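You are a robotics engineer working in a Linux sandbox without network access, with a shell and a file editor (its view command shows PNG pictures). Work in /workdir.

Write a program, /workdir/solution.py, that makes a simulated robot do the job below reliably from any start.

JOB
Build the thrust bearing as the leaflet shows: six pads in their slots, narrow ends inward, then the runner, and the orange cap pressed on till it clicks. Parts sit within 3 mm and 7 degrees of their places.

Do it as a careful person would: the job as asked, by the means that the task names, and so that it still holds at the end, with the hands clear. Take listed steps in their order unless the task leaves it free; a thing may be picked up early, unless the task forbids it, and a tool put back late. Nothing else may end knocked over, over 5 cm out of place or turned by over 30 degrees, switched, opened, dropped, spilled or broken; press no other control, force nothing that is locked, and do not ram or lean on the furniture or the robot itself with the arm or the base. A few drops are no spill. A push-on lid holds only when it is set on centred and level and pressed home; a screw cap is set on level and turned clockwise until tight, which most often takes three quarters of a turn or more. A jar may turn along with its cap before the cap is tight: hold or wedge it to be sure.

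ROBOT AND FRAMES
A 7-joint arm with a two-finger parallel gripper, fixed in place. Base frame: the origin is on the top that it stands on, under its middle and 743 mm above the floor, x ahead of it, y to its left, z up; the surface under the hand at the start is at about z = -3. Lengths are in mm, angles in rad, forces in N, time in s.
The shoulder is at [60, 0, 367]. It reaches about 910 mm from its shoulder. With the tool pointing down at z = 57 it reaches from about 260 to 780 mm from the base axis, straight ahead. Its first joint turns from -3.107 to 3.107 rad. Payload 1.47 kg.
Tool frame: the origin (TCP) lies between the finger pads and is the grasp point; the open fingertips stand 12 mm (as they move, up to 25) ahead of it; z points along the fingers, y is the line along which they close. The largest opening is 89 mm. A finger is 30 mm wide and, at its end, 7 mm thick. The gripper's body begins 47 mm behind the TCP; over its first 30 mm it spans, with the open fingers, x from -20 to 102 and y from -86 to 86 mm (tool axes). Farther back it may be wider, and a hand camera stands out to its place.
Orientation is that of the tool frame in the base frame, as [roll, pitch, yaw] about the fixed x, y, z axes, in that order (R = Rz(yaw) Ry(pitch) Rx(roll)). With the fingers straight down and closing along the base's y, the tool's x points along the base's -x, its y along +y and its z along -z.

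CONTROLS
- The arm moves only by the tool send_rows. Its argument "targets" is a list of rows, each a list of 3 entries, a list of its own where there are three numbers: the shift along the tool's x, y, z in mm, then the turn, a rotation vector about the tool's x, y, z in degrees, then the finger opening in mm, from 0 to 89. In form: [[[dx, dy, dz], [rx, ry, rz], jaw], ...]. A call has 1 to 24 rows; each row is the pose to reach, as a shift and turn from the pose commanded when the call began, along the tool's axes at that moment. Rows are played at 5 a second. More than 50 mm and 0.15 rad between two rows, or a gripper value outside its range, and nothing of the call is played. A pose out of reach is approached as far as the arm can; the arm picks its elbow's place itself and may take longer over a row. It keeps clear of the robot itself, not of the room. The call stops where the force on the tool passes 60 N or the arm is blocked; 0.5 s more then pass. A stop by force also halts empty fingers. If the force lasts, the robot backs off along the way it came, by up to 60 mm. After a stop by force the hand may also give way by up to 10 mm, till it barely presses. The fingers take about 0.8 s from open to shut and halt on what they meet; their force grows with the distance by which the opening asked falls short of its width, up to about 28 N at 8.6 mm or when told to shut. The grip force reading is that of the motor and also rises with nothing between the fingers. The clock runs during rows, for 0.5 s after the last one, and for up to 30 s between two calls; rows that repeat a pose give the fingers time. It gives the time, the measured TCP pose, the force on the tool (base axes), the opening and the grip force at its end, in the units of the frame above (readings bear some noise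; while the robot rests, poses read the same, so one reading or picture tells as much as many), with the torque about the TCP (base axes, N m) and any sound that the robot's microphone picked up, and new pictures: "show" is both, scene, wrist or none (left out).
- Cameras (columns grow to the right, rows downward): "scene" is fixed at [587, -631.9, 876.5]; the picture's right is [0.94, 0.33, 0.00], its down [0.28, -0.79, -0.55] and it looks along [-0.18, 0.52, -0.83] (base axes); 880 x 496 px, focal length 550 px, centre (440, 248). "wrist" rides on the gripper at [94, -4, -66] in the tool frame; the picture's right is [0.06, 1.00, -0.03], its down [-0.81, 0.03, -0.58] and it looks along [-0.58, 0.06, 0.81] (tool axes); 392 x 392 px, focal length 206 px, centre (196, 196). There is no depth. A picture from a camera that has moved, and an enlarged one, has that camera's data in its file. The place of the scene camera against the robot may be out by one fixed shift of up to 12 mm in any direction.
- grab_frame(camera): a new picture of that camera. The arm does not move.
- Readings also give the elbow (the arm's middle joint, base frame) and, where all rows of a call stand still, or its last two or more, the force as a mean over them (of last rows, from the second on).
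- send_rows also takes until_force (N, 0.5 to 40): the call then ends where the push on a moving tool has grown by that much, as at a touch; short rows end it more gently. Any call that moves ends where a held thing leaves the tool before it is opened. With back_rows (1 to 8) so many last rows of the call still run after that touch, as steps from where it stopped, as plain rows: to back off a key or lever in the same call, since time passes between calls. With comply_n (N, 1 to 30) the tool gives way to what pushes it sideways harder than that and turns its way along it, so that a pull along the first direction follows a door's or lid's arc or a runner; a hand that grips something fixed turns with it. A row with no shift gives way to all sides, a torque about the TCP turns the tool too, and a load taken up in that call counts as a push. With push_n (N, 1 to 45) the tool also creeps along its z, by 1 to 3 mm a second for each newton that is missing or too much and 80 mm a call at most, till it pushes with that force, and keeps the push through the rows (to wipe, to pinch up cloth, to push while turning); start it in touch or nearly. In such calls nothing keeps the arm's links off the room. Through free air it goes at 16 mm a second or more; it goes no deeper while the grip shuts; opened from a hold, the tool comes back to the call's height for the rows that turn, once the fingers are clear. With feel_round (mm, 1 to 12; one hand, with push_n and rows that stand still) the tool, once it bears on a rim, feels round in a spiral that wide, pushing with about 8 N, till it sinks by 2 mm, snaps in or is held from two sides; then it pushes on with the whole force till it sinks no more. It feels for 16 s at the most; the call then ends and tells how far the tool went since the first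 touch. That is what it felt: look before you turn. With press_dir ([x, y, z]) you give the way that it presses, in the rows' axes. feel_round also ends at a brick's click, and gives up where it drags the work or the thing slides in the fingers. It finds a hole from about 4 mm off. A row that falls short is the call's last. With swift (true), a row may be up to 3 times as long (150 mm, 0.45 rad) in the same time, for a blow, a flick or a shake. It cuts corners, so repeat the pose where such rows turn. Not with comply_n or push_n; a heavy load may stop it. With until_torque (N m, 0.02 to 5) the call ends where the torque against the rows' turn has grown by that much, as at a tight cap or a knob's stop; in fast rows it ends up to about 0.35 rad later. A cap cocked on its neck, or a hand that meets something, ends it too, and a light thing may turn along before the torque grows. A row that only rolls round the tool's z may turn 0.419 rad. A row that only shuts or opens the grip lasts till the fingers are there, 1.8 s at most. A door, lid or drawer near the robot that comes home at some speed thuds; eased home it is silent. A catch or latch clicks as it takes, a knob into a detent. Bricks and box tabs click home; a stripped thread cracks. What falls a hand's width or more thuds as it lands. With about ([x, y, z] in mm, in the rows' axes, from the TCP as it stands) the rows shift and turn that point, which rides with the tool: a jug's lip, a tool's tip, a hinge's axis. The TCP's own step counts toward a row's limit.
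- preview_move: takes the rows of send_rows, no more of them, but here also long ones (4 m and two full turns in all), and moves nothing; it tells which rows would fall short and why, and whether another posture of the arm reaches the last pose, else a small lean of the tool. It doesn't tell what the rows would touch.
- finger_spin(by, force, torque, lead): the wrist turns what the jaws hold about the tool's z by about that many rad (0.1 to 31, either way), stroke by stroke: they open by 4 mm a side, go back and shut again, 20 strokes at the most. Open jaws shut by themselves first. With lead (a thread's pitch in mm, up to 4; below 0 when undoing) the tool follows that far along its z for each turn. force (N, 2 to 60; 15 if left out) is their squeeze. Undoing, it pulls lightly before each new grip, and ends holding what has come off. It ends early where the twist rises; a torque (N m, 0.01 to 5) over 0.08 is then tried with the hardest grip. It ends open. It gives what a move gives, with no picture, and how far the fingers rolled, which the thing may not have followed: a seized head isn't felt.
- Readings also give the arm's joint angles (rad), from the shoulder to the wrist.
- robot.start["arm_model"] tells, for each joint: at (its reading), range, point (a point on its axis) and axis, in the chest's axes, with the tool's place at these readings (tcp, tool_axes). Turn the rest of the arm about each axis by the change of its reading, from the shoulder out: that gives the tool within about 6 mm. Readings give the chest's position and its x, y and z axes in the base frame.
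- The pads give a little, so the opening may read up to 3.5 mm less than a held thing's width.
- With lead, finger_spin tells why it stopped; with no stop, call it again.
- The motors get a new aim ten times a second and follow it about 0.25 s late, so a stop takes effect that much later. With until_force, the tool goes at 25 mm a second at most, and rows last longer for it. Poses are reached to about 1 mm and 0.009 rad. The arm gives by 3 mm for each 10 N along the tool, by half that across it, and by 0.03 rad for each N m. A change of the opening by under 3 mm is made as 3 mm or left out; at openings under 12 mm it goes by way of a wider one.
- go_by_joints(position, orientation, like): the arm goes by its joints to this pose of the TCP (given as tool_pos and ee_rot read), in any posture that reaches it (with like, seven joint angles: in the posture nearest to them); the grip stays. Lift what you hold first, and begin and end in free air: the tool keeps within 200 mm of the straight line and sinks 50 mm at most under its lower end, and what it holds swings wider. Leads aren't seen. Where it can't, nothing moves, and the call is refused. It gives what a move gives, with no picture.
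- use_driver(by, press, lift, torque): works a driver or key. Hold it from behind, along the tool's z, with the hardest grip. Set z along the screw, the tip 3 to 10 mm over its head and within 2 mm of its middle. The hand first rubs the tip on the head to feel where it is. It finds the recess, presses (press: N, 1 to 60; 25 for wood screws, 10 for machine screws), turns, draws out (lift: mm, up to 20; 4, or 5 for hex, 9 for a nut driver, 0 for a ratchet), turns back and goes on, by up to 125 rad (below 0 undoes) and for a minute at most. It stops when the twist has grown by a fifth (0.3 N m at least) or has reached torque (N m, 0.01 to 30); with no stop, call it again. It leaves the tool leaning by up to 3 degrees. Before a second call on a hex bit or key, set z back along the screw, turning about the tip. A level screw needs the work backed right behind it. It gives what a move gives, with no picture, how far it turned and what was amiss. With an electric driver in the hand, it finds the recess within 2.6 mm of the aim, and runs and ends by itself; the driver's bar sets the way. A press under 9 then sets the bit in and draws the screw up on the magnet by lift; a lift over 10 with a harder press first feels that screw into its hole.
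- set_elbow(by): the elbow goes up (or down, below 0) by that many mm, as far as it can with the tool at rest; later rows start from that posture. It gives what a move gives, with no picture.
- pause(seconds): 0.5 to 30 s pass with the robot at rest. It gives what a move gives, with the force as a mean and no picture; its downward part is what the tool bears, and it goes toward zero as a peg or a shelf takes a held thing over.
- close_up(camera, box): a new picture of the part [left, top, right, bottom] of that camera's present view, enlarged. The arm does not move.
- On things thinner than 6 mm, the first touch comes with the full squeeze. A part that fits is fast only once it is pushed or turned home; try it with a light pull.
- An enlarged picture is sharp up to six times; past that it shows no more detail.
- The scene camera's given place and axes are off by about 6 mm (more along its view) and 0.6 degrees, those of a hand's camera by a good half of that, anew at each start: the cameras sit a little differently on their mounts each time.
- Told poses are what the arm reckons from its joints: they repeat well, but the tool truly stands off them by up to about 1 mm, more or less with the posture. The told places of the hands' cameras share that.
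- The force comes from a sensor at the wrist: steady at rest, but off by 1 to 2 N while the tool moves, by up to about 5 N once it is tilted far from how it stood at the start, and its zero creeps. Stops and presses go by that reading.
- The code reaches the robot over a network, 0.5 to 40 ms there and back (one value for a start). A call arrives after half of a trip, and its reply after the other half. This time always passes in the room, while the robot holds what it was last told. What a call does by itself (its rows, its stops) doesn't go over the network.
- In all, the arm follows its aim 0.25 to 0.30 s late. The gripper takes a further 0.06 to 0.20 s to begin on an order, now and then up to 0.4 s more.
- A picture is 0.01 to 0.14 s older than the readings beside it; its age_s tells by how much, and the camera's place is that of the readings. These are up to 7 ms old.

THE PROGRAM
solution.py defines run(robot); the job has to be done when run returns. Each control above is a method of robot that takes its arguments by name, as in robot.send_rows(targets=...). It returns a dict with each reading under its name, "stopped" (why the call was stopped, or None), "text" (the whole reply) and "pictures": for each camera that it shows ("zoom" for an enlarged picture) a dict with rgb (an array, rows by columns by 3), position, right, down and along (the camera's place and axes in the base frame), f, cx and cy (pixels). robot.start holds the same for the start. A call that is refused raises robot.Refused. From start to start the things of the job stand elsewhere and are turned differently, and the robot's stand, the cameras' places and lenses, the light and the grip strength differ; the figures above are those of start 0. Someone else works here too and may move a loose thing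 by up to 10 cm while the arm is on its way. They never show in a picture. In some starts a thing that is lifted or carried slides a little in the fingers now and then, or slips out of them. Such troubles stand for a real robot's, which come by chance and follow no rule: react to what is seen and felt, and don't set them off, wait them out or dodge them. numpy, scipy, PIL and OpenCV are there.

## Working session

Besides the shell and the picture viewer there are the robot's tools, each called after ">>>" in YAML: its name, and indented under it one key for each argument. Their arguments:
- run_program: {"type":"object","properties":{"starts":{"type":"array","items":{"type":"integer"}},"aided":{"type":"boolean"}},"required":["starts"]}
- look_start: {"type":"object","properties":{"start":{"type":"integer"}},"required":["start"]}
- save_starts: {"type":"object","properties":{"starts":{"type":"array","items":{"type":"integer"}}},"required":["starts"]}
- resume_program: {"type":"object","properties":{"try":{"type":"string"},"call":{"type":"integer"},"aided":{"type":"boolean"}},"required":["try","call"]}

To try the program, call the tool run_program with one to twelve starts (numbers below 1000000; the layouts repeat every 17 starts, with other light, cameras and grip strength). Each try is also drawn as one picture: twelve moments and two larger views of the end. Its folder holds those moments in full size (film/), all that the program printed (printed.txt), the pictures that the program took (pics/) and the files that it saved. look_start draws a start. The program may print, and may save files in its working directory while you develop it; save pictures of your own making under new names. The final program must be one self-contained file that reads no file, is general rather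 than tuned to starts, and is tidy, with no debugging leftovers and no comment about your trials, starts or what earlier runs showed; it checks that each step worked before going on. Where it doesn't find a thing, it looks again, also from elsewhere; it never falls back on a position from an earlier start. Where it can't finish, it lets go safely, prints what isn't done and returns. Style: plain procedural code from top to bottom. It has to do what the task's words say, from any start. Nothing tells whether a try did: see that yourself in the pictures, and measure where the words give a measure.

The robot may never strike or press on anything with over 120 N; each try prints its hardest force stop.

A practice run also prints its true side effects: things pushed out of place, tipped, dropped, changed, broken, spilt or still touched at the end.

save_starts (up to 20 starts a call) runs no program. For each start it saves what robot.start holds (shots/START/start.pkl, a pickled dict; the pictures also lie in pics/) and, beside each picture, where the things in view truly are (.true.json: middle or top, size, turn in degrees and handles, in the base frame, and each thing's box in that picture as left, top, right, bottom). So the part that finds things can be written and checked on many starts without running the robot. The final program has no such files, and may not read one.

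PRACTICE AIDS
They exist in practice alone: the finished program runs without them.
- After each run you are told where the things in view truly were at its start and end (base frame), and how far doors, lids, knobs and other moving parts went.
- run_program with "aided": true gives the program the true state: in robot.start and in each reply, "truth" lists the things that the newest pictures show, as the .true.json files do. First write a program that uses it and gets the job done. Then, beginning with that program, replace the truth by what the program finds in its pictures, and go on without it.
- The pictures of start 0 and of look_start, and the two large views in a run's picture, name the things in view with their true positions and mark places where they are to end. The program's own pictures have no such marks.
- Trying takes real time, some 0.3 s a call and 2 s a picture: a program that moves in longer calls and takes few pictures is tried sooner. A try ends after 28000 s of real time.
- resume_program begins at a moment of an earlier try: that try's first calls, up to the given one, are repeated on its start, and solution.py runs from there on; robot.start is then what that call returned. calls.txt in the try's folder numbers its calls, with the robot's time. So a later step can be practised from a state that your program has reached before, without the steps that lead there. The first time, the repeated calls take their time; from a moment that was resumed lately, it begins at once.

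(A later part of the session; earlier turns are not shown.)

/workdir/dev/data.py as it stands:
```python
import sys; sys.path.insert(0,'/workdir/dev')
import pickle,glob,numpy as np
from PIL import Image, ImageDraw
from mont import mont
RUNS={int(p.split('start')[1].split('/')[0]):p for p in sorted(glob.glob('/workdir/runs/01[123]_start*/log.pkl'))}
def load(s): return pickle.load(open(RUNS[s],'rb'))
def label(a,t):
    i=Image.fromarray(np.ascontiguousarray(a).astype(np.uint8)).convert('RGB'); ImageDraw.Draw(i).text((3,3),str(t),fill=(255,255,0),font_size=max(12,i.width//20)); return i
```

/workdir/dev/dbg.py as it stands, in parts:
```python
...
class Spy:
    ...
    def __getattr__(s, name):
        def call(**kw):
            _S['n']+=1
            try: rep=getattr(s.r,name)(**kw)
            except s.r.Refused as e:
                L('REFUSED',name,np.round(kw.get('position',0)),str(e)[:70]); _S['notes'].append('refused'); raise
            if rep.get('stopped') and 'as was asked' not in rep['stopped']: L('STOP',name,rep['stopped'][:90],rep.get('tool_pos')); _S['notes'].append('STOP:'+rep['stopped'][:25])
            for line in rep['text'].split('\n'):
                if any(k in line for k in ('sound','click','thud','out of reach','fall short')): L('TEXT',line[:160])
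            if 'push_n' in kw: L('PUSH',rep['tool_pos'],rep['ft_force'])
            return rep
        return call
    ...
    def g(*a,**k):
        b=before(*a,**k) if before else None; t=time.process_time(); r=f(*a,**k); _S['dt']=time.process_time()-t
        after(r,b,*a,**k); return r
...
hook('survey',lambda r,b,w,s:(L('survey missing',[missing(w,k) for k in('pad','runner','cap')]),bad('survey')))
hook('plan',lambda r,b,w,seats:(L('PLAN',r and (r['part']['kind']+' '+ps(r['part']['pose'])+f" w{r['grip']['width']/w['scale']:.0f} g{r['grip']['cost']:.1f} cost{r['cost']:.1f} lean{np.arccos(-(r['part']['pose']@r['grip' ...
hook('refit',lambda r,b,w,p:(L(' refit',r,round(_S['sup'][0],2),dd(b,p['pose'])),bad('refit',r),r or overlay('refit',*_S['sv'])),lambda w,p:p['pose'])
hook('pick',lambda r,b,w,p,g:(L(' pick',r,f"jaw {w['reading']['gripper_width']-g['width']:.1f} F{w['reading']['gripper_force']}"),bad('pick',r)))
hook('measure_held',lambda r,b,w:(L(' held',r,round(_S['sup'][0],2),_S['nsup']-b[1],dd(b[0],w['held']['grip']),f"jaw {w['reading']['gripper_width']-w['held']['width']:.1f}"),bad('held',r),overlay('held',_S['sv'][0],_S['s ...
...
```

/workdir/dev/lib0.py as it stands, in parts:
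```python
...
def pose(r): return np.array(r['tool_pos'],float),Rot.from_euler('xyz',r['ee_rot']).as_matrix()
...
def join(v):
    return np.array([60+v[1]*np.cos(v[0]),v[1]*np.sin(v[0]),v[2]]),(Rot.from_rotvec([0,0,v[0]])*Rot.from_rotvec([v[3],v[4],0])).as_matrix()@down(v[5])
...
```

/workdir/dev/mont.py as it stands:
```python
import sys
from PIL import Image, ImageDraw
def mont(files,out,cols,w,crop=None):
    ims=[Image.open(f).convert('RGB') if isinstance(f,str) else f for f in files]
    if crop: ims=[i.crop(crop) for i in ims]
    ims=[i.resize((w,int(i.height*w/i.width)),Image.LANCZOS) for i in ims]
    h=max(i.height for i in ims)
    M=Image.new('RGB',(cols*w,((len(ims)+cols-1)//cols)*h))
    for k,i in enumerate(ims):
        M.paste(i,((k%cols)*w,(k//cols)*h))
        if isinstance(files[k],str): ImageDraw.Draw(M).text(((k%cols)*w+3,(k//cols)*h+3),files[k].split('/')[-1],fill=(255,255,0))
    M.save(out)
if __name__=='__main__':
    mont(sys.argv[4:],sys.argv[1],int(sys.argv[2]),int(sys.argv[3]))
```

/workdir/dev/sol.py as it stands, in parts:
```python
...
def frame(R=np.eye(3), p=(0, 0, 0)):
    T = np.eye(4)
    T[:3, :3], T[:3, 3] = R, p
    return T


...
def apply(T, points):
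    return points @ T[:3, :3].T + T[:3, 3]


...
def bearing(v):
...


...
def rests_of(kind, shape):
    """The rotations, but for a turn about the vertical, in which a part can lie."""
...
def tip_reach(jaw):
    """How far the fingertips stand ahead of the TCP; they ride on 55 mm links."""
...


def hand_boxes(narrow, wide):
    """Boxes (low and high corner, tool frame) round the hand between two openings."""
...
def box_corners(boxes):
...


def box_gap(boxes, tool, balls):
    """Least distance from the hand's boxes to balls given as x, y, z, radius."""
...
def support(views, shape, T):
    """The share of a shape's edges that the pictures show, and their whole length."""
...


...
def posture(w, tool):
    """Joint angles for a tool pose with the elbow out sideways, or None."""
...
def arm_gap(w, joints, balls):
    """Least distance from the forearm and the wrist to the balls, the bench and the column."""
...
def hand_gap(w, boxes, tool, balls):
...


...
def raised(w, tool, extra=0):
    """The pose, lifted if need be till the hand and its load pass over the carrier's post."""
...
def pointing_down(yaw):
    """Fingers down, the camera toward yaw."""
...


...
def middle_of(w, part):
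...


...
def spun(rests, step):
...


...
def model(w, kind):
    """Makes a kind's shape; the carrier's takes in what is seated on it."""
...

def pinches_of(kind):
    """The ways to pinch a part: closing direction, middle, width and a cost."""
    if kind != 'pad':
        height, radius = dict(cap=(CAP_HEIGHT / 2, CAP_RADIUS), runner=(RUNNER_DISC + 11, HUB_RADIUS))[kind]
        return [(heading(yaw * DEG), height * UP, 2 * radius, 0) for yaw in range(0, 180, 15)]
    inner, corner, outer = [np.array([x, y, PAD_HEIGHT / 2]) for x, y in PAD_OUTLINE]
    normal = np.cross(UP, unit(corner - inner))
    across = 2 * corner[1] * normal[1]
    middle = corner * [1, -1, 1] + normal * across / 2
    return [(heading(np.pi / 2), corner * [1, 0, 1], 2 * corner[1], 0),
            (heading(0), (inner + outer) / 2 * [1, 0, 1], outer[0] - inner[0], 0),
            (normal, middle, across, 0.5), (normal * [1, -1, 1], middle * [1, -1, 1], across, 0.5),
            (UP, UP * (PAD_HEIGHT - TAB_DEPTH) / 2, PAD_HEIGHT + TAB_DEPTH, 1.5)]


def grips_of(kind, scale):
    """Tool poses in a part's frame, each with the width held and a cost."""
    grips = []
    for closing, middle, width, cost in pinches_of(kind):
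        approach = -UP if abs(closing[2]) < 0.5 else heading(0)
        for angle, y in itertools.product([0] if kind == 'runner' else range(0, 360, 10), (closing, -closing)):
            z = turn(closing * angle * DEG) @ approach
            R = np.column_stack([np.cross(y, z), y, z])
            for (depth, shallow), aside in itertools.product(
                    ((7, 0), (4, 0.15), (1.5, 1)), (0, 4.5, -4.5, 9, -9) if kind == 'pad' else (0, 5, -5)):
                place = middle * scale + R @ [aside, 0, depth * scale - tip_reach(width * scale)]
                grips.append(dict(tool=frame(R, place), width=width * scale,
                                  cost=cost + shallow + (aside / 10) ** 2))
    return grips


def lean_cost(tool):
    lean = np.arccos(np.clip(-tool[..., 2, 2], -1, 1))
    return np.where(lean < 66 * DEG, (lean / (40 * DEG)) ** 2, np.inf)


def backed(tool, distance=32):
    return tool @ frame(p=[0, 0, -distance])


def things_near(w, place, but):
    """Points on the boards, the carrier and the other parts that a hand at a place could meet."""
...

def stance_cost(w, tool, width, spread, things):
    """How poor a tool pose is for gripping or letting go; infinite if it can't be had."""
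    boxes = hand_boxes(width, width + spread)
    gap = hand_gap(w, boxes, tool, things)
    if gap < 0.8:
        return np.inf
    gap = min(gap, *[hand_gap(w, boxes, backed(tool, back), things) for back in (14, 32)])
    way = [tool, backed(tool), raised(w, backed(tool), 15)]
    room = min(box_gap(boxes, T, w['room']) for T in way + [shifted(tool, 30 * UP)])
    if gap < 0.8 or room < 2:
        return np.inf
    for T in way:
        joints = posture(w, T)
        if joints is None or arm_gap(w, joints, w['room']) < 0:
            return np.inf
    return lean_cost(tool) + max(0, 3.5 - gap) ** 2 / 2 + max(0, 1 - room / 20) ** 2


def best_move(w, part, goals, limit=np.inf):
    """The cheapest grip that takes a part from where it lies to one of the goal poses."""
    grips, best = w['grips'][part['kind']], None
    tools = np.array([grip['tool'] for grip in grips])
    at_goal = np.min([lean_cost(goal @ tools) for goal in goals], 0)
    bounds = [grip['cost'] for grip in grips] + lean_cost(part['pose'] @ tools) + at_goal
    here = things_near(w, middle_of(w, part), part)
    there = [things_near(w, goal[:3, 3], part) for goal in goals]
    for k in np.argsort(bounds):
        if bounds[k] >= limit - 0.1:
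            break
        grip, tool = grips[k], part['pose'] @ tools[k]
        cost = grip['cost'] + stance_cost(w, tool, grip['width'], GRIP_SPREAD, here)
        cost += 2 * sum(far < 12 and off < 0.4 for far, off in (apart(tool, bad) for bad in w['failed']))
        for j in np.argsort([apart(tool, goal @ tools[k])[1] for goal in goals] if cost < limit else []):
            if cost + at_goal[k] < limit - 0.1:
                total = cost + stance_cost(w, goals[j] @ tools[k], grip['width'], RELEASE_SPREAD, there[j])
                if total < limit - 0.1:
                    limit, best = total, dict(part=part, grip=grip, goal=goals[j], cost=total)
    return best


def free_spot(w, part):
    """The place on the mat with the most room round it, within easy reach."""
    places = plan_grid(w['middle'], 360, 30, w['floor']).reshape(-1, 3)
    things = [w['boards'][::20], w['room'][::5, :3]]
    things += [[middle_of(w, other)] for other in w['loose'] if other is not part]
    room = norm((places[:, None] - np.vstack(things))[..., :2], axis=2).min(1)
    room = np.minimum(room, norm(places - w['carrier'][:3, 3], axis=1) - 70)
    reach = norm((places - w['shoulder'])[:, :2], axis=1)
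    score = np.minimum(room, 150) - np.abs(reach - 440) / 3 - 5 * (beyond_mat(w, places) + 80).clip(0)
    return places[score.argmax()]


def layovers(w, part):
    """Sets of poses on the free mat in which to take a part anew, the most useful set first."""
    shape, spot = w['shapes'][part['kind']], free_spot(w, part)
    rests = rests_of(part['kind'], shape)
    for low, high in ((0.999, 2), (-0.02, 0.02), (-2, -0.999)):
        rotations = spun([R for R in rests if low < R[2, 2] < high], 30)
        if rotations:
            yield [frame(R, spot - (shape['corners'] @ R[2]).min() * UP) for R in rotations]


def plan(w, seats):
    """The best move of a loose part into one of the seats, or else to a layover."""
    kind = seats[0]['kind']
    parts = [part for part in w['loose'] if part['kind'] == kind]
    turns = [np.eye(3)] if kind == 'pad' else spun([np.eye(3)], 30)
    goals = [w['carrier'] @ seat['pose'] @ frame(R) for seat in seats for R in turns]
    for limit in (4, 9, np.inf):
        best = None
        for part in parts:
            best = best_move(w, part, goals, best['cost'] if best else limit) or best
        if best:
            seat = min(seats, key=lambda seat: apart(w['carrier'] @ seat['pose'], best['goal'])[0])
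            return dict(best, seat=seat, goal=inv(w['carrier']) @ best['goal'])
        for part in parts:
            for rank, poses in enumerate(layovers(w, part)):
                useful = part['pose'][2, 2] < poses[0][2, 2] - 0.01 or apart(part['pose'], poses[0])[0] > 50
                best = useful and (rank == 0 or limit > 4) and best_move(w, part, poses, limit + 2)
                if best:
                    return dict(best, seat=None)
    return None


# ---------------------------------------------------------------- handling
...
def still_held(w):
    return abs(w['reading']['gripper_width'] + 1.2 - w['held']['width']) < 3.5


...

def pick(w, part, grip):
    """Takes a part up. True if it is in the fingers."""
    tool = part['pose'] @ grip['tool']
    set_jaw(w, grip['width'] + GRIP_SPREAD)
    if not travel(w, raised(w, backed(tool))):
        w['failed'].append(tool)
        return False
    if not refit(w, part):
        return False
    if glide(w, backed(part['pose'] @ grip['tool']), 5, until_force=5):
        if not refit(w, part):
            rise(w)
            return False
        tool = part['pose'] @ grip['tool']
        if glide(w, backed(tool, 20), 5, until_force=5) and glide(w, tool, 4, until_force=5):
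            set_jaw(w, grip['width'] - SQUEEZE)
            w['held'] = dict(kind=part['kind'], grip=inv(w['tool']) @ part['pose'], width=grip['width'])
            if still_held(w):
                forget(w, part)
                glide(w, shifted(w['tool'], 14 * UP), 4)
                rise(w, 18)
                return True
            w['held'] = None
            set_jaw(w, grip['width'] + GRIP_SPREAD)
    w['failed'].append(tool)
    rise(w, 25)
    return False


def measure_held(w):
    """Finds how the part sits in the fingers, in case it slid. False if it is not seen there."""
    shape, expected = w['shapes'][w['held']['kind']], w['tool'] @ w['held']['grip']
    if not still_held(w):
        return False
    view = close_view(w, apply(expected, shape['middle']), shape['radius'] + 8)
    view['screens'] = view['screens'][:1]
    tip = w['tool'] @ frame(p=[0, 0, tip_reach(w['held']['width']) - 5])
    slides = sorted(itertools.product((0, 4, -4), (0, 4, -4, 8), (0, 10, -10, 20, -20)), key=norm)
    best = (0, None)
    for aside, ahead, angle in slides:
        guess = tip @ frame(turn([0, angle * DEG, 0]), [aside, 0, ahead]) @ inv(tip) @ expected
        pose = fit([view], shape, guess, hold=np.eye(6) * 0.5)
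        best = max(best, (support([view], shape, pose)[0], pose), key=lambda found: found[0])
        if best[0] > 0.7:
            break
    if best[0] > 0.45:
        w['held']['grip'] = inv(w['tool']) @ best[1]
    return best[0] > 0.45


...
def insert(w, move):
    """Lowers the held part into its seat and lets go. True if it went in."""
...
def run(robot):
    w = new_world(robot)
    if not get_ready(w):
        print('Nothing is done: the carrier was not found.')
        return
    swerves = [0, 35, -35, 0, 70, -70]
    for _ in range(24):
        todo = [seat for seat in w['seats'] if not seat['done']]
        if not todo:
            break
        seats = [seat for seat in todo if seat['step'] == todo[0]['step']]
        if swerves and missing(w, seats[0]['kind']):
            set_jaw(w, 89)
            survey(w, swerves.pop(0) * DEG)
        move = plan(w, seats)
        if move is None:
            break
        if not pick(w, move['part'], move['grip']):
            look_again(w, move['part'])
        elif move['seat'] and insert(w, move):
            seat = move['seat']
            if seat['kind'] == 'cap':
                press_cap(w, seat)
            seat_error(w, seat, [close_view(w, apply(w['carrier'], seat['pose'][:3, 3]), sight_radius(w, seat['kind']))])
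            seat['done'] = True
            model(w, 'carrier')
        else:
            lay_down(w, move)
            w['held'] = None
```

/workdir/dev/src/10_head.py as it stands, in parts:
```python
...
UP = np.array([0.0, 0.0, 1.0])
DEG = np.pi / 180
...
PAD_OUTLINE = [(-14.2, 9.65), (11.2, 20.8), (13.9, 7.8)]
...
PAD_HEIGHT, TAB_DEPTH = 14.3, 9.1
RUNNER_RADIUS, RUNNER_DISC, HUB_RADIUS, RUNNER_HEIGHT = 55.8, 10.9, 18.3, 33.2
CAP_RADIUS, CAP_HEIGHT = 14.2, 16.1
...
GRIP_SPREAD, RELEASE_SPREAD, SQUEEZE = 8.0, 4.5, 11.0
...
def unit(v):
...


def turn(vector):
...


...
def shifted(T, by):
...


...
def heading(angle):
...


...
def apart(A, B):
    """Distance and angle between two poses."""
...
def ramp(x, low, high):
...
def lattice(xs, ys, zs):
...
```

>>> run_program:
  starts: [8,10]

```text
start 8: the program ran to its end; ended at 398 s after 268 calls; force stops 0; side effects: none; picture: runs/014_start8/film.png
truly, at the start (base frame, mm): pad carrier middle [417.0, -188.0, 37.0], turned 125.0 degrees; thrust pad middle [613.0, -352.0, 5.0], turned -11.0 degrees; thrust pad middle [520.0, -430.0, 16.0], turned -51.0 degrees; thrust pad middle [340.0, 85.0, 5.0], turned 151.0 degrees; thrust pad middle [516.0, -322.0, 16.0], turned 129.0 degrees; thrust pad middle [466.0, -364.0, 16.0], turned 129.0 degrees; thrust pad middle [421.0, -327.0, 8.0], turned 44.0 degrees; carbon runner middle [268.0, -90.0, 21.0], turned 33.0 degrees; orange keeper cap middle [325.0, -7.0, 12.0], turned 77.0 degrees; runner board middle [277.0, -70.0, -1.0], turned 132.0 degrees; thrust bearing leaflet middle [636.0, -94.0, 126.0], turned -51.0 degrees; valve strainer middle [440.0, 224.0, 34.0], turned -14.0 degrees
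truly, at the end (base frame, mm): pad carrier middle [417.0, -188.0, 37.0], turned 125.0 degrees; thrust pad middle [286.0, -477.0, 5.0], turned 0.0 degrees; thrust pad middle [459.0, -185.0, 24.0], turned 4.0 degrees; thrust pad middle [394.0, -153.0, 24.0], turned 124.0 degrees; thrust pad middle [376.0, -191.0, 24.0], turned -176.0 degrees; thrust pad middle [399.0, -225.0, 24.0], turned -115.0 degrees; thrust pad middle [225.0, -354.0, 8.0], turned 54.0 degrees; carbon runner middle [268.0, -90.0, 21.0], turned 33.0 degrees; pad board middle [493.0, -397.0, 3.0], turned 129.0 degrees; runner board middle [277.0, -70.0, -1.0], turned 132.0 degrees; blue work shorts middle [711.0, -513.0, 27.0], its own corners (two of the hem, then the upper outer ends) [[664.0, -530.0, -5.0], [733.0, -627.0, -5.0], [831.0, -578.0, -3.0], [772.0, -439.0, -4.0]], the middle of its top edge [769.0, -565.0, -5.0], 18% lying open
done 4 survey STOP:stopped in row 4: the hel held lower survey lay lay STOP:stopped in row 8: the hel survey lay noplan

start 10: the program ran to its end; ended at 410 s after 275 calls; force stops 0; side effects: none; picture: runs/014_start10/film.png
truly, at the start (base frame, mm): pad carrier middle [500.0, 140.0, 40.0], turned -10.0 degrees; thrust pad middle [252.0, 97.0, 18.0], turned -12.0 degrees; thrust pad middle [295.0, 188.0, 19.0], turned -12.0 degrees; thrust pad middle [301.0, 287.0, 18.0], turned -97.0 degrees; thrust pad middle [236.0, 231.0, 7.0], turned 7.0 degrees; thrust pad middle [378.0, 171.0, 19.0], turned -12.0 degrees; thrust pad middle [355.0, 225.0, 18.0], turned -8.0 degrees; carbon runner middle [744.0, 158.0, 23.0], turned 51.0 degrees; orange keeper cap middle [625.0, 81.0, 14.0], turned -104.0 degrees; thrust bearing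 leaflet middle [480.0, 428.0, 128.0], turned -13.0 degrees; pad board middle [337.0, 180.0, 6.0], turned -12.0 degrees; runner board middle [697.0, 125.0, 1.0], turned -9.0 degrees
truly, at the end (base frame, mm): pad carrier middle [503.0, 142.0, 40.0], turned -10.0 degrees; thrust pad middle [477.0, 110.0, 27.0], turned -130.0 degrees; thrust pad middle [530.0, 173.0, 27.0], turned 50.0 degrees; thrust pad middle [517.0, 102.0, 27.0], turned -71.0 degrees; thrust pad middle [544.0, 134.0, 27.0], turned -10.0 degrees; carbon runner middle [503.0, 142.0, 55.0], turned 60.0 degrees; orange keeper cap middle [503.0, 142.0, 81.0], turned -107.0 degrees; pad board middle [337.0, 180.0, 6.0], turned -12.0 degrees; runner board middle [697.0, 125.0, 1.0], turned -9.0 degrees; thrust bearing leaflet middle [480.0, 428.0, 128.0], turned -13.0 degrees
done 8 survey lay noclick
```

```bash
cd /workdir; cut -c1-150 runs/014_start10/log.txt | sed -n '1,24p;72,200p'; echo; grep -v -e refit -e ' carrier T' runs/014_start8/log.txt | cut -c1-170 | sed -n '13,200p' | grep -v -e 'held True' -e 'pick True'
```

```text
[4 13s] spot_carrier True [508.0 144.0]
[20 40s] calibrate True [-3.2 -4.8 -0.7] [500.8 139.2  24.1] yaw50 tilt0 1.001
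[31 56s] map 5 [518.2 699.1] leaf mid [478.6 427.3] -14 board [340.0 178.0  -4.3] yaw168 tilt0 3429
[37 69s]  locate [746.0 158.0  18.7] 3 -> [744.9 157.7  22.9] yaw130 tilt0 0.75 1.1s
[43 77s]  locate [626.0  82.0  10.7] 3 -> [625.3  80.7  14.5] yaw50 tilt0 0.88 0.5s
[66 92s]  locate [378.0 170.0  18.7] 3 -> [379.0 170.5  18.6] yaw-12 tilt0 0.9 0.7s
[66 92s]  locate [354.0 226.0  18.7] 3 -> [355.6 224.8  17.6] yaw-8 tilt0 0.88 0.7s
[66 92s]  locate [294.0 186.0  18.7] 3 -> [295.7 187.5  18.4] yaw-12 tilt0 0.87 0.7s
[66 92s]  locate [250.0  92.0  18.7] 3 -> [252.2  97.0  17.4] yaw-11 tilt1 0.89 0.7s
[66 92s]  locate [298.0 288.0  18.7] 3 -> [301.8 287.3  17.3] yaw-97 tilt0 0.9 0.7s
[66 92s]  locate [240.0 228.0  18.7] 3 -> [237.1 230.6   7.8] yaw6 tilt0 0.89 0.7s
[66 92s] survey missing [0, 0, 0]
[66 92s] PLAN pad [379.1 170.5  16.0] yaw-12 tilt0 w42 g0.1 cost0.2 lean0/0 camx-1.0 -> SEAT 0.2s
[69 100s]  refit True 0.88 d[-0.0  0.1 -0.0] r[0.2 0.0 0.0]
[71 103s]  refit True 0.89 d[-0.0 -0.0 -0.0] r[-0.0 -0.0 -0.0]
[77 113s]  pick True jaw -0.0 F26.8
[79 115s]  held True 0.92 1 d[ 0.2 -0.1 -0.1] r[-0.3  0.1  0.5] jaw -0.0
[80 115s]  carrier True 0.79 1084 d[ 0.2 -0.2  0.0] r[-0.0 -0.0 -0.0]
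[82 119s]  held True 0.27 60 d[ 0.1 -0.2  0.0] r[ 0.1 -0.0 -0.0] jaw -0.0
[83 119s]  carrier True 0.83 887 d[-0.1 -0.0  0.0] r[-0.0 -0.0  0.0]
[85 123s]  lower 0.0 d[ 0.2 -0.1  0.0] r[ 0.2 -0.1 -0.3] [-0.3, -0.1, 0.5] True
[89 128s]  seat pad 0.8 1.9 0.83
[89 128s] PLAN pad [295.8 187.4  15.8] yaw-12 tilt0 w42 g0.1 cost0.2 lean0/0 camx1.0 -> SEAT 0.5s
[92 133s]  refit True 0.88 d[ 0.0 -0.1  0.0] r[-0.1 -0.1  0.0]
[206 315s]  refit True 0.92 d[ 0.1  0.0 -0.2] r[-0.1  0.0  0.0]
[212 325s]  pick True jaw -0.0 F28.2
[214 329s]  held True 0.86 1 d[0.3 0.1 0.4] r[-0.2  0.0  0.0] jaw -0.0
[215 329s]  carrier True 0.7 1819 d[0.1 0.0 0.0] r[-0.0 -0.0  0.1]
[217 332s]  held True 0.36 60 d[ 0.0  0.3 -0.1] r[-0.0 -0.0  0.2] jaw -0.0
[218 332s]  carrier True 0.75 1500 d[0.0 0.1 0.0] r[-0.0 -0.0  0.0]
[220 337s]  lower 0.1 d[-0.0  0.2  0.1] r[-0.0 -0.2 -0.1] [-0.2, -0.4, 0.8] True
[224 341s]  seat pad 0.5 1.2 0.86
[224 341s] PLAN runner [745.0 157.7   6.3] yaw130 tilt0 w37 g0.0 cost0.0 lean0/0 camx0.0 -> SEAT 0.0s
[227 345s]  refit True 0.77 d[-0.1 -0.1  0.1] r[-0.0 -0.1 -0.2]
[229 347s]  refit True 0.65 d[-0.1  0.0  0.1] r[ 0.0 -0.1  0.4]
[235 357s]  pick True jaw -0.3 F28.1
[237 360s]  held True 0.82 1 d[-0.1 -0.2  0.5] r[-0.2 -0.2  0.1] jaw -0.3
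[238 360s]  carrier True 0.75 753 d[ 0.1  0.1 -0.0] r[-0.0  0.0 -0.0]
[240 361s]  held True 0.83 1 d[-0.3 -0.3 -0.1] r[ 0.1  0.0 -0.1] jaw -0.3
[241 361s]  carrier True 0.74 681 d[-0.1 -0.1 -0.0] r[-0.0  0.0  0.0]
[243 367s]  lower 0.0 d[-0.0  0.6  0.0] r[ 0.2 -0.1  0.0] [0.3, 0.1, -2.8] True
[247 372s]  seat runner 0.6 0.3 0.83
[247 372s] PLAN cap [625.3  80.7   6.4] yaw50 tilt0 w28 g0.1 cost0.2 lean0/0 camx0.7 -> SEAT 2.1s
[250 377s]  refit True 0.8 d[ 0.0  0.1 -0.0] r[ 0.1 -0.1  1.1]
[252 380s]  refit True 0.82 d[ 0.0  0.1 -0.1] r[ 0.1 -0.1  1.3]
[258 390s]  pick True jaw -0.1 F27.9
[260 391s]  held True 0.86 1 d[-1.0 -0.3  0.4] r[-0.5  0.1 -0.9] jaw -0.1
[261 391s]  carrier True 0.81 1789 d[ 0.2  0.5 -0.0] r[-0.0  0.0 -0.3]
[263 392s]  held True 0.88 1 d[-0.3  0.3  0.3] r[ 0.0 -0.1 -0.7] jaw -0.1
[264 392s]  carrier True 0.82 1644 d[-0.0 -0.1 -0.0] r[-0.0  0.0  0.1]
[266 395s]  lower 8.2 d[-0.3 -0.3  8.2] r[ 0.1 -0.1 -0.1] [0.1, -0.2, 0.3] True
[273 404s] PUSH [504.3, 141.5, 113.4] [-10.1, -8.7, 45.1]
[274 410s]  press False
[275 410s]  seat cap 2.0 0.3 0.88

[70 96s] PLAN pad [339.8  85.4   2.5] yaw151 tilt0 w42 g0.1 cost0.2 lean0/0 camx1.0 -> SEAT 0.2s
[90 129s]  lower 0.2 d[ 0.2 -0.1  0.2] r[ 0.2 -0.0 -0.4] [-0.2, -0.5, 0.5] True
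[94 134s]  seat pad 0.6 0.6 0.87
[94 134s] PLAN pad [ 516.1 -321.8   13.5] yaw129 tilt0 w42 g0.1 cost0.2 lean0/0 camx1.0 -> SEAT 0.2s
[104 145s] STOP send_rows stopped in row 4: the held thing left the tool; the commanded pose is now the measured one [508.6, -312.7, 73.0]
[106 154s]  held False 0.9 0 d[0.0 0.0 0.0] r[0.0 0.0 0.0] jaw -11.2
[106 154s]  lower None d[ 0.6  0.4 86.9] r[-0.2 -0.2  0.1] [0.5, -0.1, 0.3] False
[120 166s] map 10 [516.3 695.7] leaf mid [636.7 -95.7] -51 board [ 492.0 -396.0   -6.8] yaw129 tilt0 2532
[126 175s]  locate [ 508.0 -314.0   16.2] 3 -> [ 509.0 -314.3   16.2] yaw126 tilt0 0.93 0.7s
[126 175s] survey missing [0, 0, 0]
[126 175s] PLAN pad [ 465.7 -363.6   13.4] yaw129 tilt0 w42 g0.1 cost0.2 lean0/0 camx1.0 -> SEAT 0.2s
[145 205s]  lower 0.3 d[0.4 0.1 0.3] r[ 0.2 -0.2  0.4] [-0.3, -0.2, 0.9] True
[149 210s]  seat pad 0.4 0.7 0.89
[149 210s] PLAN pad [ 519.7 -429.5   13.2] yaw-51 tilt0 w42 g0.1 cost0.3 lean0/0 camx1.0 -> SEAT 0.7s
[168 236s]  lower -0.0 d[ 0.0 -0.5 -0.0] r[-0.1 -0.1  0.1] [-0.3, 0.0, 0.8] True
[172 240s]  seat pad 0.8 0.5 0.9
[172 240s] PLAN pad [ 508.9 -314.2   13.6] yaw126 tilt0 w42 g0.4 cost0.4 lean0/0 camx1.0 -> SEAT 1.0s
[191 267s]  lower 0.2 d[ 0.4 -0.3  0.2] r[ 0.1 -0.0 -0.1] [-0.2, -0.2, 0.9] True
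[195 271s]  seat pad 0.5 0.7 0.86
[195 271s] PLAN pad [ 422.7 -327.9    7.9] yaw45 tilt90 w28 g1.2 cost1.9 lean24/24 camx0.0 -> [ 226.0 -356.0    7.7] yaw54 tilt90 2.4s
[212 303s]  lower 0.1 d[1.1 0.5 0.1] r[-0.1 -0.1 -0.0] [-0.1, 0.1, 0.5] True
[215 308s] PLAN pad [ 611.0 -351.0    3.3] yaw-11 tilt47 w38 g2.3 cost6.0 lean18/50 camx0.6 -> [ 286.0 -476.0    2.3] yaw-30 tilt0 1.8s
[226 325s] STOP send_rows stopped in row 8: the held thing left the tool; the commanded pose is now the measured one [629.7, -340.7, 136.2]
[242 349s] map 15 [516.6 695.6] leaf mid [636.7 -95.7] -51 board [ 492.0 -396.0   -6.8] yaw129 tilt0 2493
[248 364s]  locate [ 600.0 -276.0   16.2] 3 -> [ 606.1 -277.1    4.9] yaw13 tilt180 0.91 0.7s
[248 364s] survey missing [0, 0, 0]
[248 364s] PLAN pad [ 606.2 -277.0    7.5] yaw13 tilt180 w38 g0.7 cost0.9 lean0/0 camx-0.9 -> [ 286.0 -476.0    7.5] yaw-0 tilt180 0.7s
[265 393s]  lower -0.3 d[ 0.3 -0.8 -0.3] r[ 0.2 -0.3 -0.1] [0.3, 0.2, 0.3] True
[268 398s] PLAN None 1.1s
```

View /workdir/runs/014_start10/film.png

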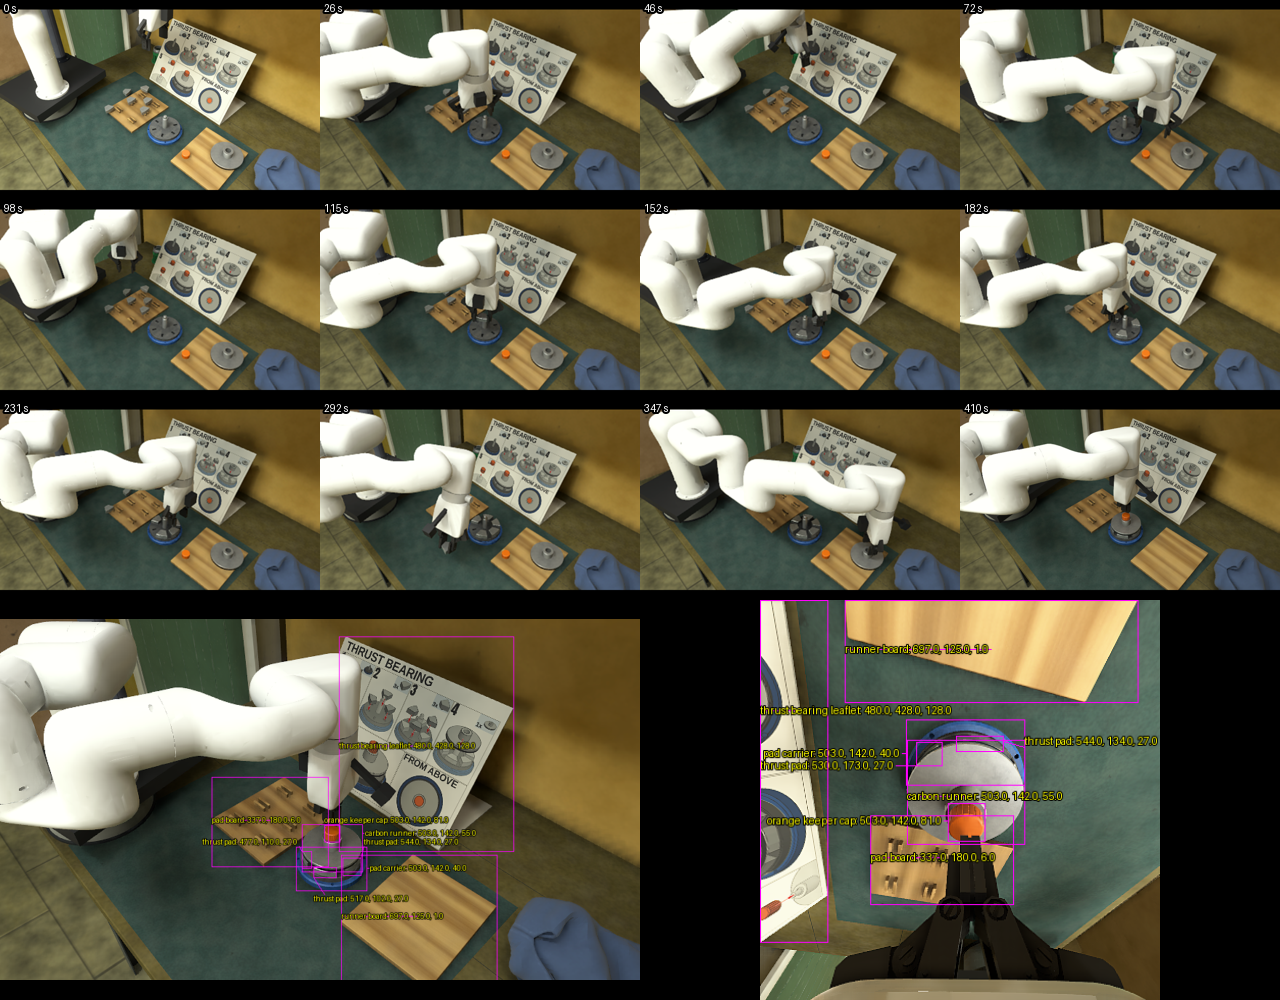

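```bash
cd /workdir; tail -12 runs/014_start10/calls.txt | cut -c1-250; ls runs/014_start8/*.pkl; cat >> dev/data.py <<'EOF'
def world(p):
    import sol
    w=pickle.load(open(glob.glob(p)[-1],'rb'))['w']; w['shapes']={}
    for k in ('pad','runner','cap','carrier'): sol.model(w,k)
    w['grips']={k:sol.grips_of(k,w['scale']) for k in ('pad','runner','cap')}
    return w
def ps(T): return f"{T[:3,3].round(1)} yaw{np.degrees(np.arctan2(T[1,0],T[0,0])):.0f} tilt{np.degrees(np.arccos(np.clip(T[2,2],-1,1))):.0f}"
np.set_printoptions(suppress=True,precision=2,linewidth=200)
EOF
python3 - <<'EOF'
import sys; sys.path.insert(0,'dev')
from data import *
from sol import *
w=world('runs/014_start8/d268_plan.pkl')
sh=w['shapes']['pad']; rests=rests_of('pad',sh); G=w['grips']['pad']
print([ (round(np.degrees(np.arccos(R[2,2]))),R[2].round(2).tolist()) for R in rests])
P=[frame(R,[0,0,-(sh['corners']@R[2]).min()]) for R in rests]
gap=np.array([[apply(T@g['tool'],box_corners(hand_boxes(g['width'],g['width']+8)))[:,2].min() for g in G] for T in P])
lean=np.array([[np.degrees(np.arccos(-(T@g['tool'])[2,2].clip(-1,1))) for g in G] for T in P])
for i in range(len(P)):
    row=[]
    for j in range(len(P)):
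        ok=(gap[i]>0.8)&(gap[j]>0.8)&(lean[i]<66)&(lean[j]<66)
        row.append(f"{ok.sum():4}")
    print(round(np.degrees(np.arccos(rests[i][2,2]))),*row)
EOF
```

```text
264 392.4 s close_up
265 393.5 s send_rows
266 395.4 s send_rows
267 396.5 s send_rows
268 398.0 s send_rows
269 399.0 s send_rows
270 400.3 s send_rows
271 401.1 s go_by_joints
272 403.9 s send_rows
273 407.5 s send_rows
274 410.0 s send_rows
275 410.0 s close_up
runs/014_start8/d031_map.pkl
runs/014_start8/d120_map.pkl
runs/014_start8/d195_plan.pkl
runs/014_start8/d215_plan.pkl
runs/014_start8/d242_map.pkl
runs/014_start8/d248_plan.pkl
runs/014_start8/d268_plan.pkl
[(39, [0.25, 0.57, 0.78]), (25, [-0.0, -0.42, 0.91]), (39, [0.25, -0.57, 0.78]), (25, [0.0, 0.42, 0.91]), (90, [0.4, 0.92, 0.0]), (90, [1.0, 0.0, 0.0]), (90, [0.4, -0.92, 0.0]), (45, [0.7, 0.0, 0.71]), (0, [0.0, 0.0, 1.0]), (46, [-0.71, 0.0, 0.7]), (90, [-1.0, 0.0, 0.0]), (180, [-0.0, 0.0, -1.0])]
39  109   25    0  106    2    0    0    0   66    0    0    0
25   25  310  106  110    0    0    6    7  231    2    0    0
39    0  106  109   25    0    0    2    0   66    0    0    0
25  106  110   25  310    6    0    0    7  231    2    0    0
90    2    0    0    6  277   43    0    0    0    0    0    0
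90    0    0    0    0   43  658   43  197   24    0    0    2
90    0    6    2    0    0   43  277    0    0    0    0    0
45    0    7    0    7    0  197    0  592  290    3    0    0
0   66  231   66  231    0   24    0  290 1008   51    0    0
46    0    2    0    2    0    0    0    3   51  109    1    0
90    0    0    0    0    0    0    0    0    0    1  230    0
180    0    0    0    0    0    2    0    0    0    0    0  280
```

```bash
cd /workdir/dev; python3 - <<'EOF'
p='src/70_plan.py'; s=open(p).read()
a=s.index('def pinches_of'); b=s.index('def backed(')
s=s[:a]+'''def pinches_of(kind):
    """The ways to pinch a part: closing direction, the patch halfway between the fingers, width, cost."""
    steps = np.linspace(-1, 1, 9)
    if kind != 'pad':
        low, high, radius = dict(cap=(0, CAP_HEIGHT - 1.5, CAP_RADIUS),
                                 runner=(RUNNER_DISC, RUNNER_HEIGHT, HUB_RADIUS))[kind]
        axis = lattice([0], [0], np.linspace(low, high, 9))
        return [(heading(yaw * DEG), axis, 2 * radius, 0) for yaw in range(0, 180, 15)]
    inner, corner, outer = [np.array([x, y, PAD_HEIGHT / 2]) for x, y in PAD_OUTLINE]
    edge = lattice([0], [0], steps * (PAD_HEIGHT / 2 - 0.5))
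    end = lattice([(inner[0] + outer[0]) / 2], steps * outer[1], edge[:, 2] + PAD_HEIGHT / 2)
    normal = np.cross(UP, unit(corner - inner))
    across = 2 * corner[1] * normal[1]
    slant = edge + corner * [1, -1, 1] + normal * across / 2
    tab = lattice(5 * steps, [0], [(PAD_HEIGHT - TAB_DEPTH) / 2])
    return [(heading(np.pi / 2), edge + corner * [1, 0, 1], 2 * corner[1], 0),
            (heading(0), end, outer[0] - inner[0], 0),
            (normal, slant, across, 0.5), (normal * [1, -1, 1], slant * [1, -1, 1], across, 0.5),
            (UP, tab, PAD_HEIGHT + TAB_DEPTH, 1.5)]


def grips_of(kind, scale):
    """Tool poses in a part's frame, with the width held and a cost for a poor purchase."""
    tools, widths, costs = [], [], []
    for closing, patch, width, cost in pinches_of(kind):
        patch, width = patch * scale, width * scale
        middle = patch.mean(0)
        approach = -UP if abs(closing[2]) < 0.5 else heading(0)
        asides = [0, 4.5, -4.5, 8, -8] + [10.5, -10.5, 13, -13, 16, -16] * (kind != 'runner')
        tips = lattice(asides, [0], np.array([7, 4.5, 2.5, 0, -3]) * scale)
        for angle, y in itertools.product([0] if kind == 'runner' else range(0, 360, 5), (closing, -closing)):
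            z = turn(closing * angle * DEG) @ approach
            R = np.column_stack([np.cross(y, z), y, z])
            from_tip = (patch - middle) @ R - tips[:, None]
            covered = ramp(np.minimum(15 - np.abs(from_tip[..., 0]), -from_tip[..., 2]), 1, 3.5).mean(1)
            for tip, share in zip(tips[covered > 0.3], covered[covered > 0.3]):
                tools.append(frame(R, middle + R @ (tip - tip_reach(width) * UP)))
                widths.append(width)
                costs.append(cost + 4 * (1 - share) ** 2 + (tip[0] / 14) ** 2)
    return dict(tool=np.array(tools), width=np.array(widths), cost=np.array(costs))


def lean_cost(w, pose, tools, widths):
    """The cost of the slant of these grips on a part; infinite where the hand would meet the bench."""
    heights = pose[2] @ tools
    costs = (np.arccos(np.clip(-heights[:, 2], -1, 1)) / (40 * DEG)) ** 2
    for width in np.unique(widths):
        same = np.flatnonzero((widths == width) & (costs < 3))
        corners = box_corners(hand_boxes(width, width + RELEASE_SPREAD))
        lowest = (heights[same, :3] @ corners.T).min(1) + heights[same, 3]
        costs[same[lowest < w['floor'] + LEAST_GAP]] = np.inf
    return np.where(costs < 3, costs, np.inf)


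'''+s[b:]
s=s.replace("gap < 0.8","gap < LEAST_GAP").replace("    return lean_cost(tool) + max","    return max")
a=s.index('def best_move'); b=s.index('def free_spot')
s=s[:a]+'''def best_move(w, part, goals, limit):
    """The cheapest grip, if any is under the limit, that takes a part to one of the goal poses."""
    tools, widths, costs = w['grips'][part['kind']].values()
    costs = costs + lean_cost(w, part['pose'], tools, widths)
    leans = {}
    for goal in goals:
        if goal[2].round(3).tobytes() not in leans:
            leans[goal[2].round(3).tobytes()] = lean_cost(w, goal, tools, widths)
    bounds = costs + [leans[goal[2].round(3).tobytes()] for goal in goals]
    here = things_near(w, middle_of(w, part), part)
    there = [things_near(w, goal[:3, 3], part) for goal in goals]
    best = None
    for k in np.argsort(bounds.min(0)):
        if bounds[:, k].min() >= limit:
            break
        tool = part['pose'] @ tools[k]
        taking = stance_cost(w, tool, widths[k], GRIP_SPREAD, here, limit - bounds[:, k].min())
        if np.isinf(taking):
            continue
        taking += 2 * sum(far < 12 and off < 0.4 for far, off in (apart(tool, bad) for bad in w['failed']))
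        for j in np.argsort([apart(tool, goal @ tools[k])[1] for goal in goals]):
            cost = bounds[j, k] + taking
            cost += stance_cost(w, goals[j] @ tools[k], widths[k], RELEASE_SPREAD, there[j], limit - cost)
            if cost < limit:
                limit = 0.85 * cost - 0.1
                best = dict(part=part, grip=tools[k], width=widths[k], goal=goals[j], cost=cost)
    return best


'''+s[b:]
a=s.index('def stance_cost'); b=s.index('def best_move')
s=s[:a]+'''def stance_cost(w, tool, width, spread, things, limit=np.inf):
    """How tight a tool pose is for gripping or letting go; infinite if it can't be had within the limit."""
    boxes, cost = hand_boxes(width, width + spread), 0
    for back in (0, 14, 32):
        gap = hand_gap(w, boxes, backed(tool, back), things) if cost < limit else 0
        if gap < LEAST_GAP:
            return np.inf
        cost = max(cost, max(0, 3.5 - gap) ** 2 / 2)
    way = [tool, backed(tool), raised(w, backed(tool))]
    room = min(box_gap(boxes, T, w['room']) for T in way + [shifted(tool, 14 * UP)])
    cost += 2 * max(0, 1 - room / 20) ** 2
    if room < 2 or cost >= limit:
        return np.inf
    for T in way:
        joints = posture(w, T)
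        if joints is None or arm_gap(w, joints, w['room']) < 0:
            return np.inf
    return cost


'''+s[b:]
a=s.index('def layovers')
s=s[:a]+'''def layovers(w, part):
    """Sets of poses on the free mat in which to take a part anew, each with the cost still to come."""
    shape, spot = w['shapes'][part['kind']], free_spot(w, part)
    rests = rests_of(part['kind'], shape)
    on_edge = [R for R in rests if abs(R[2, 2]) < 0.02 and (R[2, 0] > 0 or part['kind'] == 'cap')]
    tipping = [R @ turn(UP * angle * DEG) for R in on_edge for angle in (-25, 25)]
    sets = [(3, [np.eye(3)]), (12, on_edge), (20, tipping), (26, [R for R in rests if R[2, 2] < -0.99])]
    return [(cost, [frame(R, spot - (shape['corners'] @ R[2]).min() * UP) for R in spun(rotations, 30)])
            for cost, rotations in sets if rotations]


def plan(w, seats):
    """The best move of a loose part into one of the seats, or else to a layover."""
    kind = seats[0]['kind']
    parts = [part for part in w['loose'] if part['kind'] == kind]
    parts.sort(key=lambda part: -part['pose'][2, 2])
    turns = [np.eye(3)] if kind == 'pad' else spun([np.eye(3)], 30)
    goals = [w['carrier'] @ seat['pose'] @ frame(R) for seat in seats for R in turns]
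    options = [(0, goals, part) for part in parts]
    options += [(*layover, part) for part in parts for layover in layovers(w, part)]
    best, limit = None, np.inf
    for to_come, poses, part in sorted(options, key=lambda option: option[0]):
        move = to_come < limit and best_move(w, part, poses, limit - to_come)
        if move:
            best, limit = dict(move, seat=None), to_come + 0.85 * move['cost'] - 0.1
            if poses is goals:
                best['goal'] = inv(w['carrier']) @ move['goal']
                best['seat'] = min(seats, key=lambda seat: apart(seat['pose'], best['goal'])[0])
    return best


'''
open(p,'w').write(s)
p='src/10_head.py'; s=open(p).read()
s=s.replace("LEADS =","LEAST_GAP = 0.8\nLEADS =")
open(p,'w').write(s)
p='src/80_handle.py'; s=open(p).read()
s=s.replace('def pick(w, part, grip):','def pick(w, part, grip, width):').replace("grip['tool']","grip").replace("grip['width']","width")
s=s.replace("""        best = max(best, (support([view], shape, pose)[0], pose), key=lambda found: found[0])
        if best[0] > 0.7:""","""        share = support([view], shape, pose)[0]
        if share > best[0] + 0.06:
            best = (share, pose)
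        if best[0] > 0.7:""")
s=s.replace("abs(w['reading']['gripper_width'] + 1.2 - w['held']['width']) < 3.5","-4 < w['reading']['gripper_width'] - w['held']['width'] < 1.5")
open(p,'w').write(s)
p='src/90_run.py'; s=open(p).read()
s=s.replace("pick(w, move['part'], move['grip'])","pick(w, move['part'], move['grip'], move['width'])")
open(p,'w').write(s)
p='dbg.py'; s=open(p).read()
s=s.replace("r['grip']['tool']","r['grip']").replace("r['grip']['width']","r['width']").replace(" g{r['grip']['cost']:.1f}","").replace("lambda r,b,w,p,g:","lambda r,b,w,p,g,wd:").replace("g['width']:.1f","wd:.1f").replace("rep['ft_force'])\n","rep['ft_force'],list(rep),repr(rep['text']))\n")
open(p,'w').write(s)
EOF
python3 build.py dbg; cd ..; cat > dev/t4.py <<'EOF'
from data import *
from sol import *
import time
from multiprocessing import Pool
w=world('runs/014_start8/d268_plan.pkl')
sh=w['shapes']['pad']; rests=rests_of('pad',sh); G=w['grips']['pad']; print({k:len(g['cost']) for k,g in w['grips'].items()})
w['loose']=[]; spot=free_spot(w,None); seats=[s for s in w['seats'] if s['kind']=='pad' and not s['done']][:1]
def job(a):
    kind,R0=a; o=[]; sh=w['shapes'][kind]
    for yaw in range(0,360,60):
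        R=turn(UP*yaw*DEG)@R0; part=dict(kind=kind,pose=frame(R,spot-(sh['corners']@R[2]).min()*UP)); w['loose']=[part]
        t=time.process_time(); m=plan(w,seats if kind=='pad' else w['seats'][-1:]); t=time.process_time()-t
        o.append(f"{'S' if m['seat'] else round(np.degrees(np.arccos(m['goal'][2,2])))}/w{m['width']:.0f}/c{m['cost']:.1f}/{t:.0f}s" if m else f'none/{t:.0f}s')
    return f"{kind} {R0[2]} "+' '.join(o)
for r in Pool(2).map(job,[('pad',R) for R in rests if R[2,1]>-0.01]+[('cap',R) for R in rests_of('cap',None)[::2]],1): print(r)
EOF
export OMP_NUM_THREADS=1 OPENBLAS_NUM_THREADS=1; time python3 dev/t4.py
```

```text
{'pad': 19684, 'runner': 480, 'cap': 48336}
pad [0.25 0.57 0.78] 0/w28/c1.6/3s 0/w28/c1.6/2s 0/w28/c1.6/3s 0/w28/c1.6/3s 0/w28/c1.6/3s 0/w28/c1.6/2s
pad [0.   0.42 0.91] S/w42/c3.3/4s S/w42/c3.3/4s S/w42/c3.3/4s S/w42/c3.3/4s 0/w28/c0.3/6s S/w42/c3.3/4s
pad [0.4  0.92 0.  ] 90/w23/c1.5/0s 90/w23/c1.5/0s 90/w23/c1.5/0s 90/w23/c1.5/0s 90/w23/c1.5/0s 90/w23/c1.5/0s
pad [1. 0. 0.] 90/w42/c0.0/1s 90/w42/c0.0/1s 0/w42/c2.8/2s 0/w42/c2.8/1s 0/w42/c2.8/2s 90/w42/c0.0/1s
pad [0.7  0.   0.71] S/w42/c1.7/1s S/w42/c1.9/1s S/w42/c2.1/1s S/w42/c2.1/1s S/w42/c2.1/2s S/w42/c1.7/1s
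pad [0. 0. 1.] S/w42/c1.0/2s S/w42/c1.0/2s S/w42/c1.0/2s S/w42/c1.0/1s S/w42/c1.0/2s S/w42/c1.0/2s
pad [-0.71  0.    0.7 ] 0/w42/c2.1/2s 0/w42/c2.1/3s 0/w42/c2.1/2s 0/w42/c2.5/2s 0/w42/c2.1/2s 0/w42/c2.1/2s
pad [-1.  0.  0.] 90/w23/c5.4/0s 90/w23/c4.8/0s 90/w23/c4.8/0s 90/w23/c5.6/0s 90/w23/c4.8/0s 90/w23/c4.8/0s
pad [-0.  0. -1.] 90/w28/c6.0/0s 90/w28/c6.0/0s 90/w42/c5.2/0s 90/w42/c4.7/0s 90/w42/c5.2/0s 90/w28/c6.0/0s
cap [0. 0. 1.] S/w28/c0.8/0s S/w28/c0.8/0s S/w28/c0.8/0s S/w28/c0.8/0s S/w28/c0.8/0s S/w28/c0.8/0s
cap [-1.  0.  0.] S/w28/c3.2/0s S/w28/c3.0/0s S/w28/c5.8/1s S/w28/c5.5/0s S/w28/c3.2/0s S/w28/c3.0/0s
cap [-0.  0. -1.] 90/w28/c9.3/0s 90/w28/c7.1/0s 180/w28/c0.5/1s 180/w28/c0.5/1s 180/w28/c0.5/1s 90/w28/c9.3/0s/workdir/dev/sol.py:1211: RuntimeWarning: invalid value encountered in scalar subtract
  cost += stance_cost(w, goals[j] @ tools[k], widths[k], RELEASE_SPREAD, there[j], limit - cost)

real	0m45.228s
user	1m28.268s
sys	0m0.530s
```

```bash
cd /workdir; python3 - <<'EOF'
import sys; sys.path.insert(0,'dev')
from data import *
from sol import *
w=world('runs/014_start8/d268_plan.pkl'); w['loose']=[]; spot=free_spot(w,None); print(spot,w['arm']['range'].T,bearing(spot-w['shoulder'])/DEG)
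for pitch in (55,-35):
    for yaw in range(0,360,30):
        T=frame(pointing_down(yaw*DEG)@turn([0,pitch*DEG,0]),spot+25*UP)@frame(p=[0,0,-20])
        o=[]
        for X in (T,raised(w,backed(T))):
            q=posture(w,X); o+=[q, None if q is None else round(arm_gap(w,q,w['room'])), round(box_gap(hand_boxes(40,48),X,w['room']))]
        print(pitch,yaw,*o)
EOF
```

```text
[ 226.   -356.     -6.82] [[-3.05 -2.02 -3.05 -0.05 -3.05 -1.66 -3.05]
 [ 3.05  2.06  3.05  3.16  3.05  3.11  3.05]] -65.01395192342312
55 0 None None -14 None None 30
55 30 [-2.84  1.78  1.17  2.03 -0.93  1.16 -1.6 ] -17 -19 [-2.9   1.67  1.36  2.08 -0.8   1.28 -1.53] 30 30
55 60 [-2.46  1.79  1.31  1.65 -0.89  1.62 -1.9 ] -13 -15 [-2.46  1.67  1.45  1.64 -0.76  1.73 -1.83] 30 30
55 90 [-2.08  1.78  1.39  1.33 -1.    1.98 -2.21] 24 11 [-2.05  1.66  1.5   1.27 -0.88  2.12 -2.16] 30 30
55 120 [-1.81  1.77  1.43  1.21 -1.22  2.21 -2.55] 30 30 [-1.75  1.64  1.53  1.12 -1.12  2.35 -2.53] 30 30
55 150 [-1.71  1.75  1.41  1.38 -1.47  2.32 -2.84] 30 30 [-1.64  1.62  1.53  1.32 -1.35  2.45 -2.83] 30 30
55 180 None None 30 None None 30
55 210 None None 30 None None 30
55 240 [-2.09  1.65  1.09  2.54 -2.55  2.19  2.48] 30 30 [-2.06  1.59  1.4   2.66 -2.25  2.35  2.5 ] 30 30
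55 270 None None 30 None None 30
55 300 None None 18 None None 30
55 330 None None 17 [ 2.82  1.59  0.91  2.74 -1.93  0.4  -0.32] -19 30
-35 0 [-2.03  1.66  1.4   2.03 -1.72  2.07  0.01] 30 30 [-1.98  1.56  1.59  2.01 -1.54  2.19  0.03] 30 30
-35 30 [-2.13  1.65  1.35  2.3  -1.99  2.03 -0.37] 30 30 [-2.09  1.57  1.58  2.33 -1.76  2.16 -0.35] 30 30
-35 60 [-2.36  1.62  1.24  2.57 -2.32  1.86 -0.84] 30 30 [-2.35  1.57  1.55  2.66 -2.03  2.   -0.84] 30 30
-35 90 [-2.7   1.59  1.08  2.73 -2.64  1.47 -1.42] 1 30 [-2.79  1.56  1.43  2.89 -2.32  1.59 -1.46] -19 30
-35 120 None None 30 None None 30
-35 150 None None 30 None None 30
-35 180 None None 8 None None 30
-35 210 [-2.82  1.7   1.24  2.2  -1.29  1.15  1.86] 30 -6 [-2.87  1.62  1.45  2.25 -1.1   1.28  1.89] 30 25
-35 240 [-2.57  1.71  1.33  1.96 -1.18  1.46  1.44] 30 2 [-2.57  1.61  1.51  1.96 -1.02  1.59  1.48] 30 30
-35 270 [-2.31  1.7   1.39  1.78 -1.2   1.73  1.07] 30 30 [-2.29  1.59  1.55  1.74 -1.06  1.86  1.1 ] 30 30
-35 300 [-2.13  1.69  1.42  1.72 -1.33  1.92  0.71] 30 30 [-2.08  1.57  1.57  1.67 -1.18  2.05  0.73] 30 30
-35 330 [-2.03  1.67  1.42  1.81 -1.5   2.03  0.36] 30 30 [-1.98  1.57  1.58  1.77 -1.35  2.15  0.38] 30 30
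```

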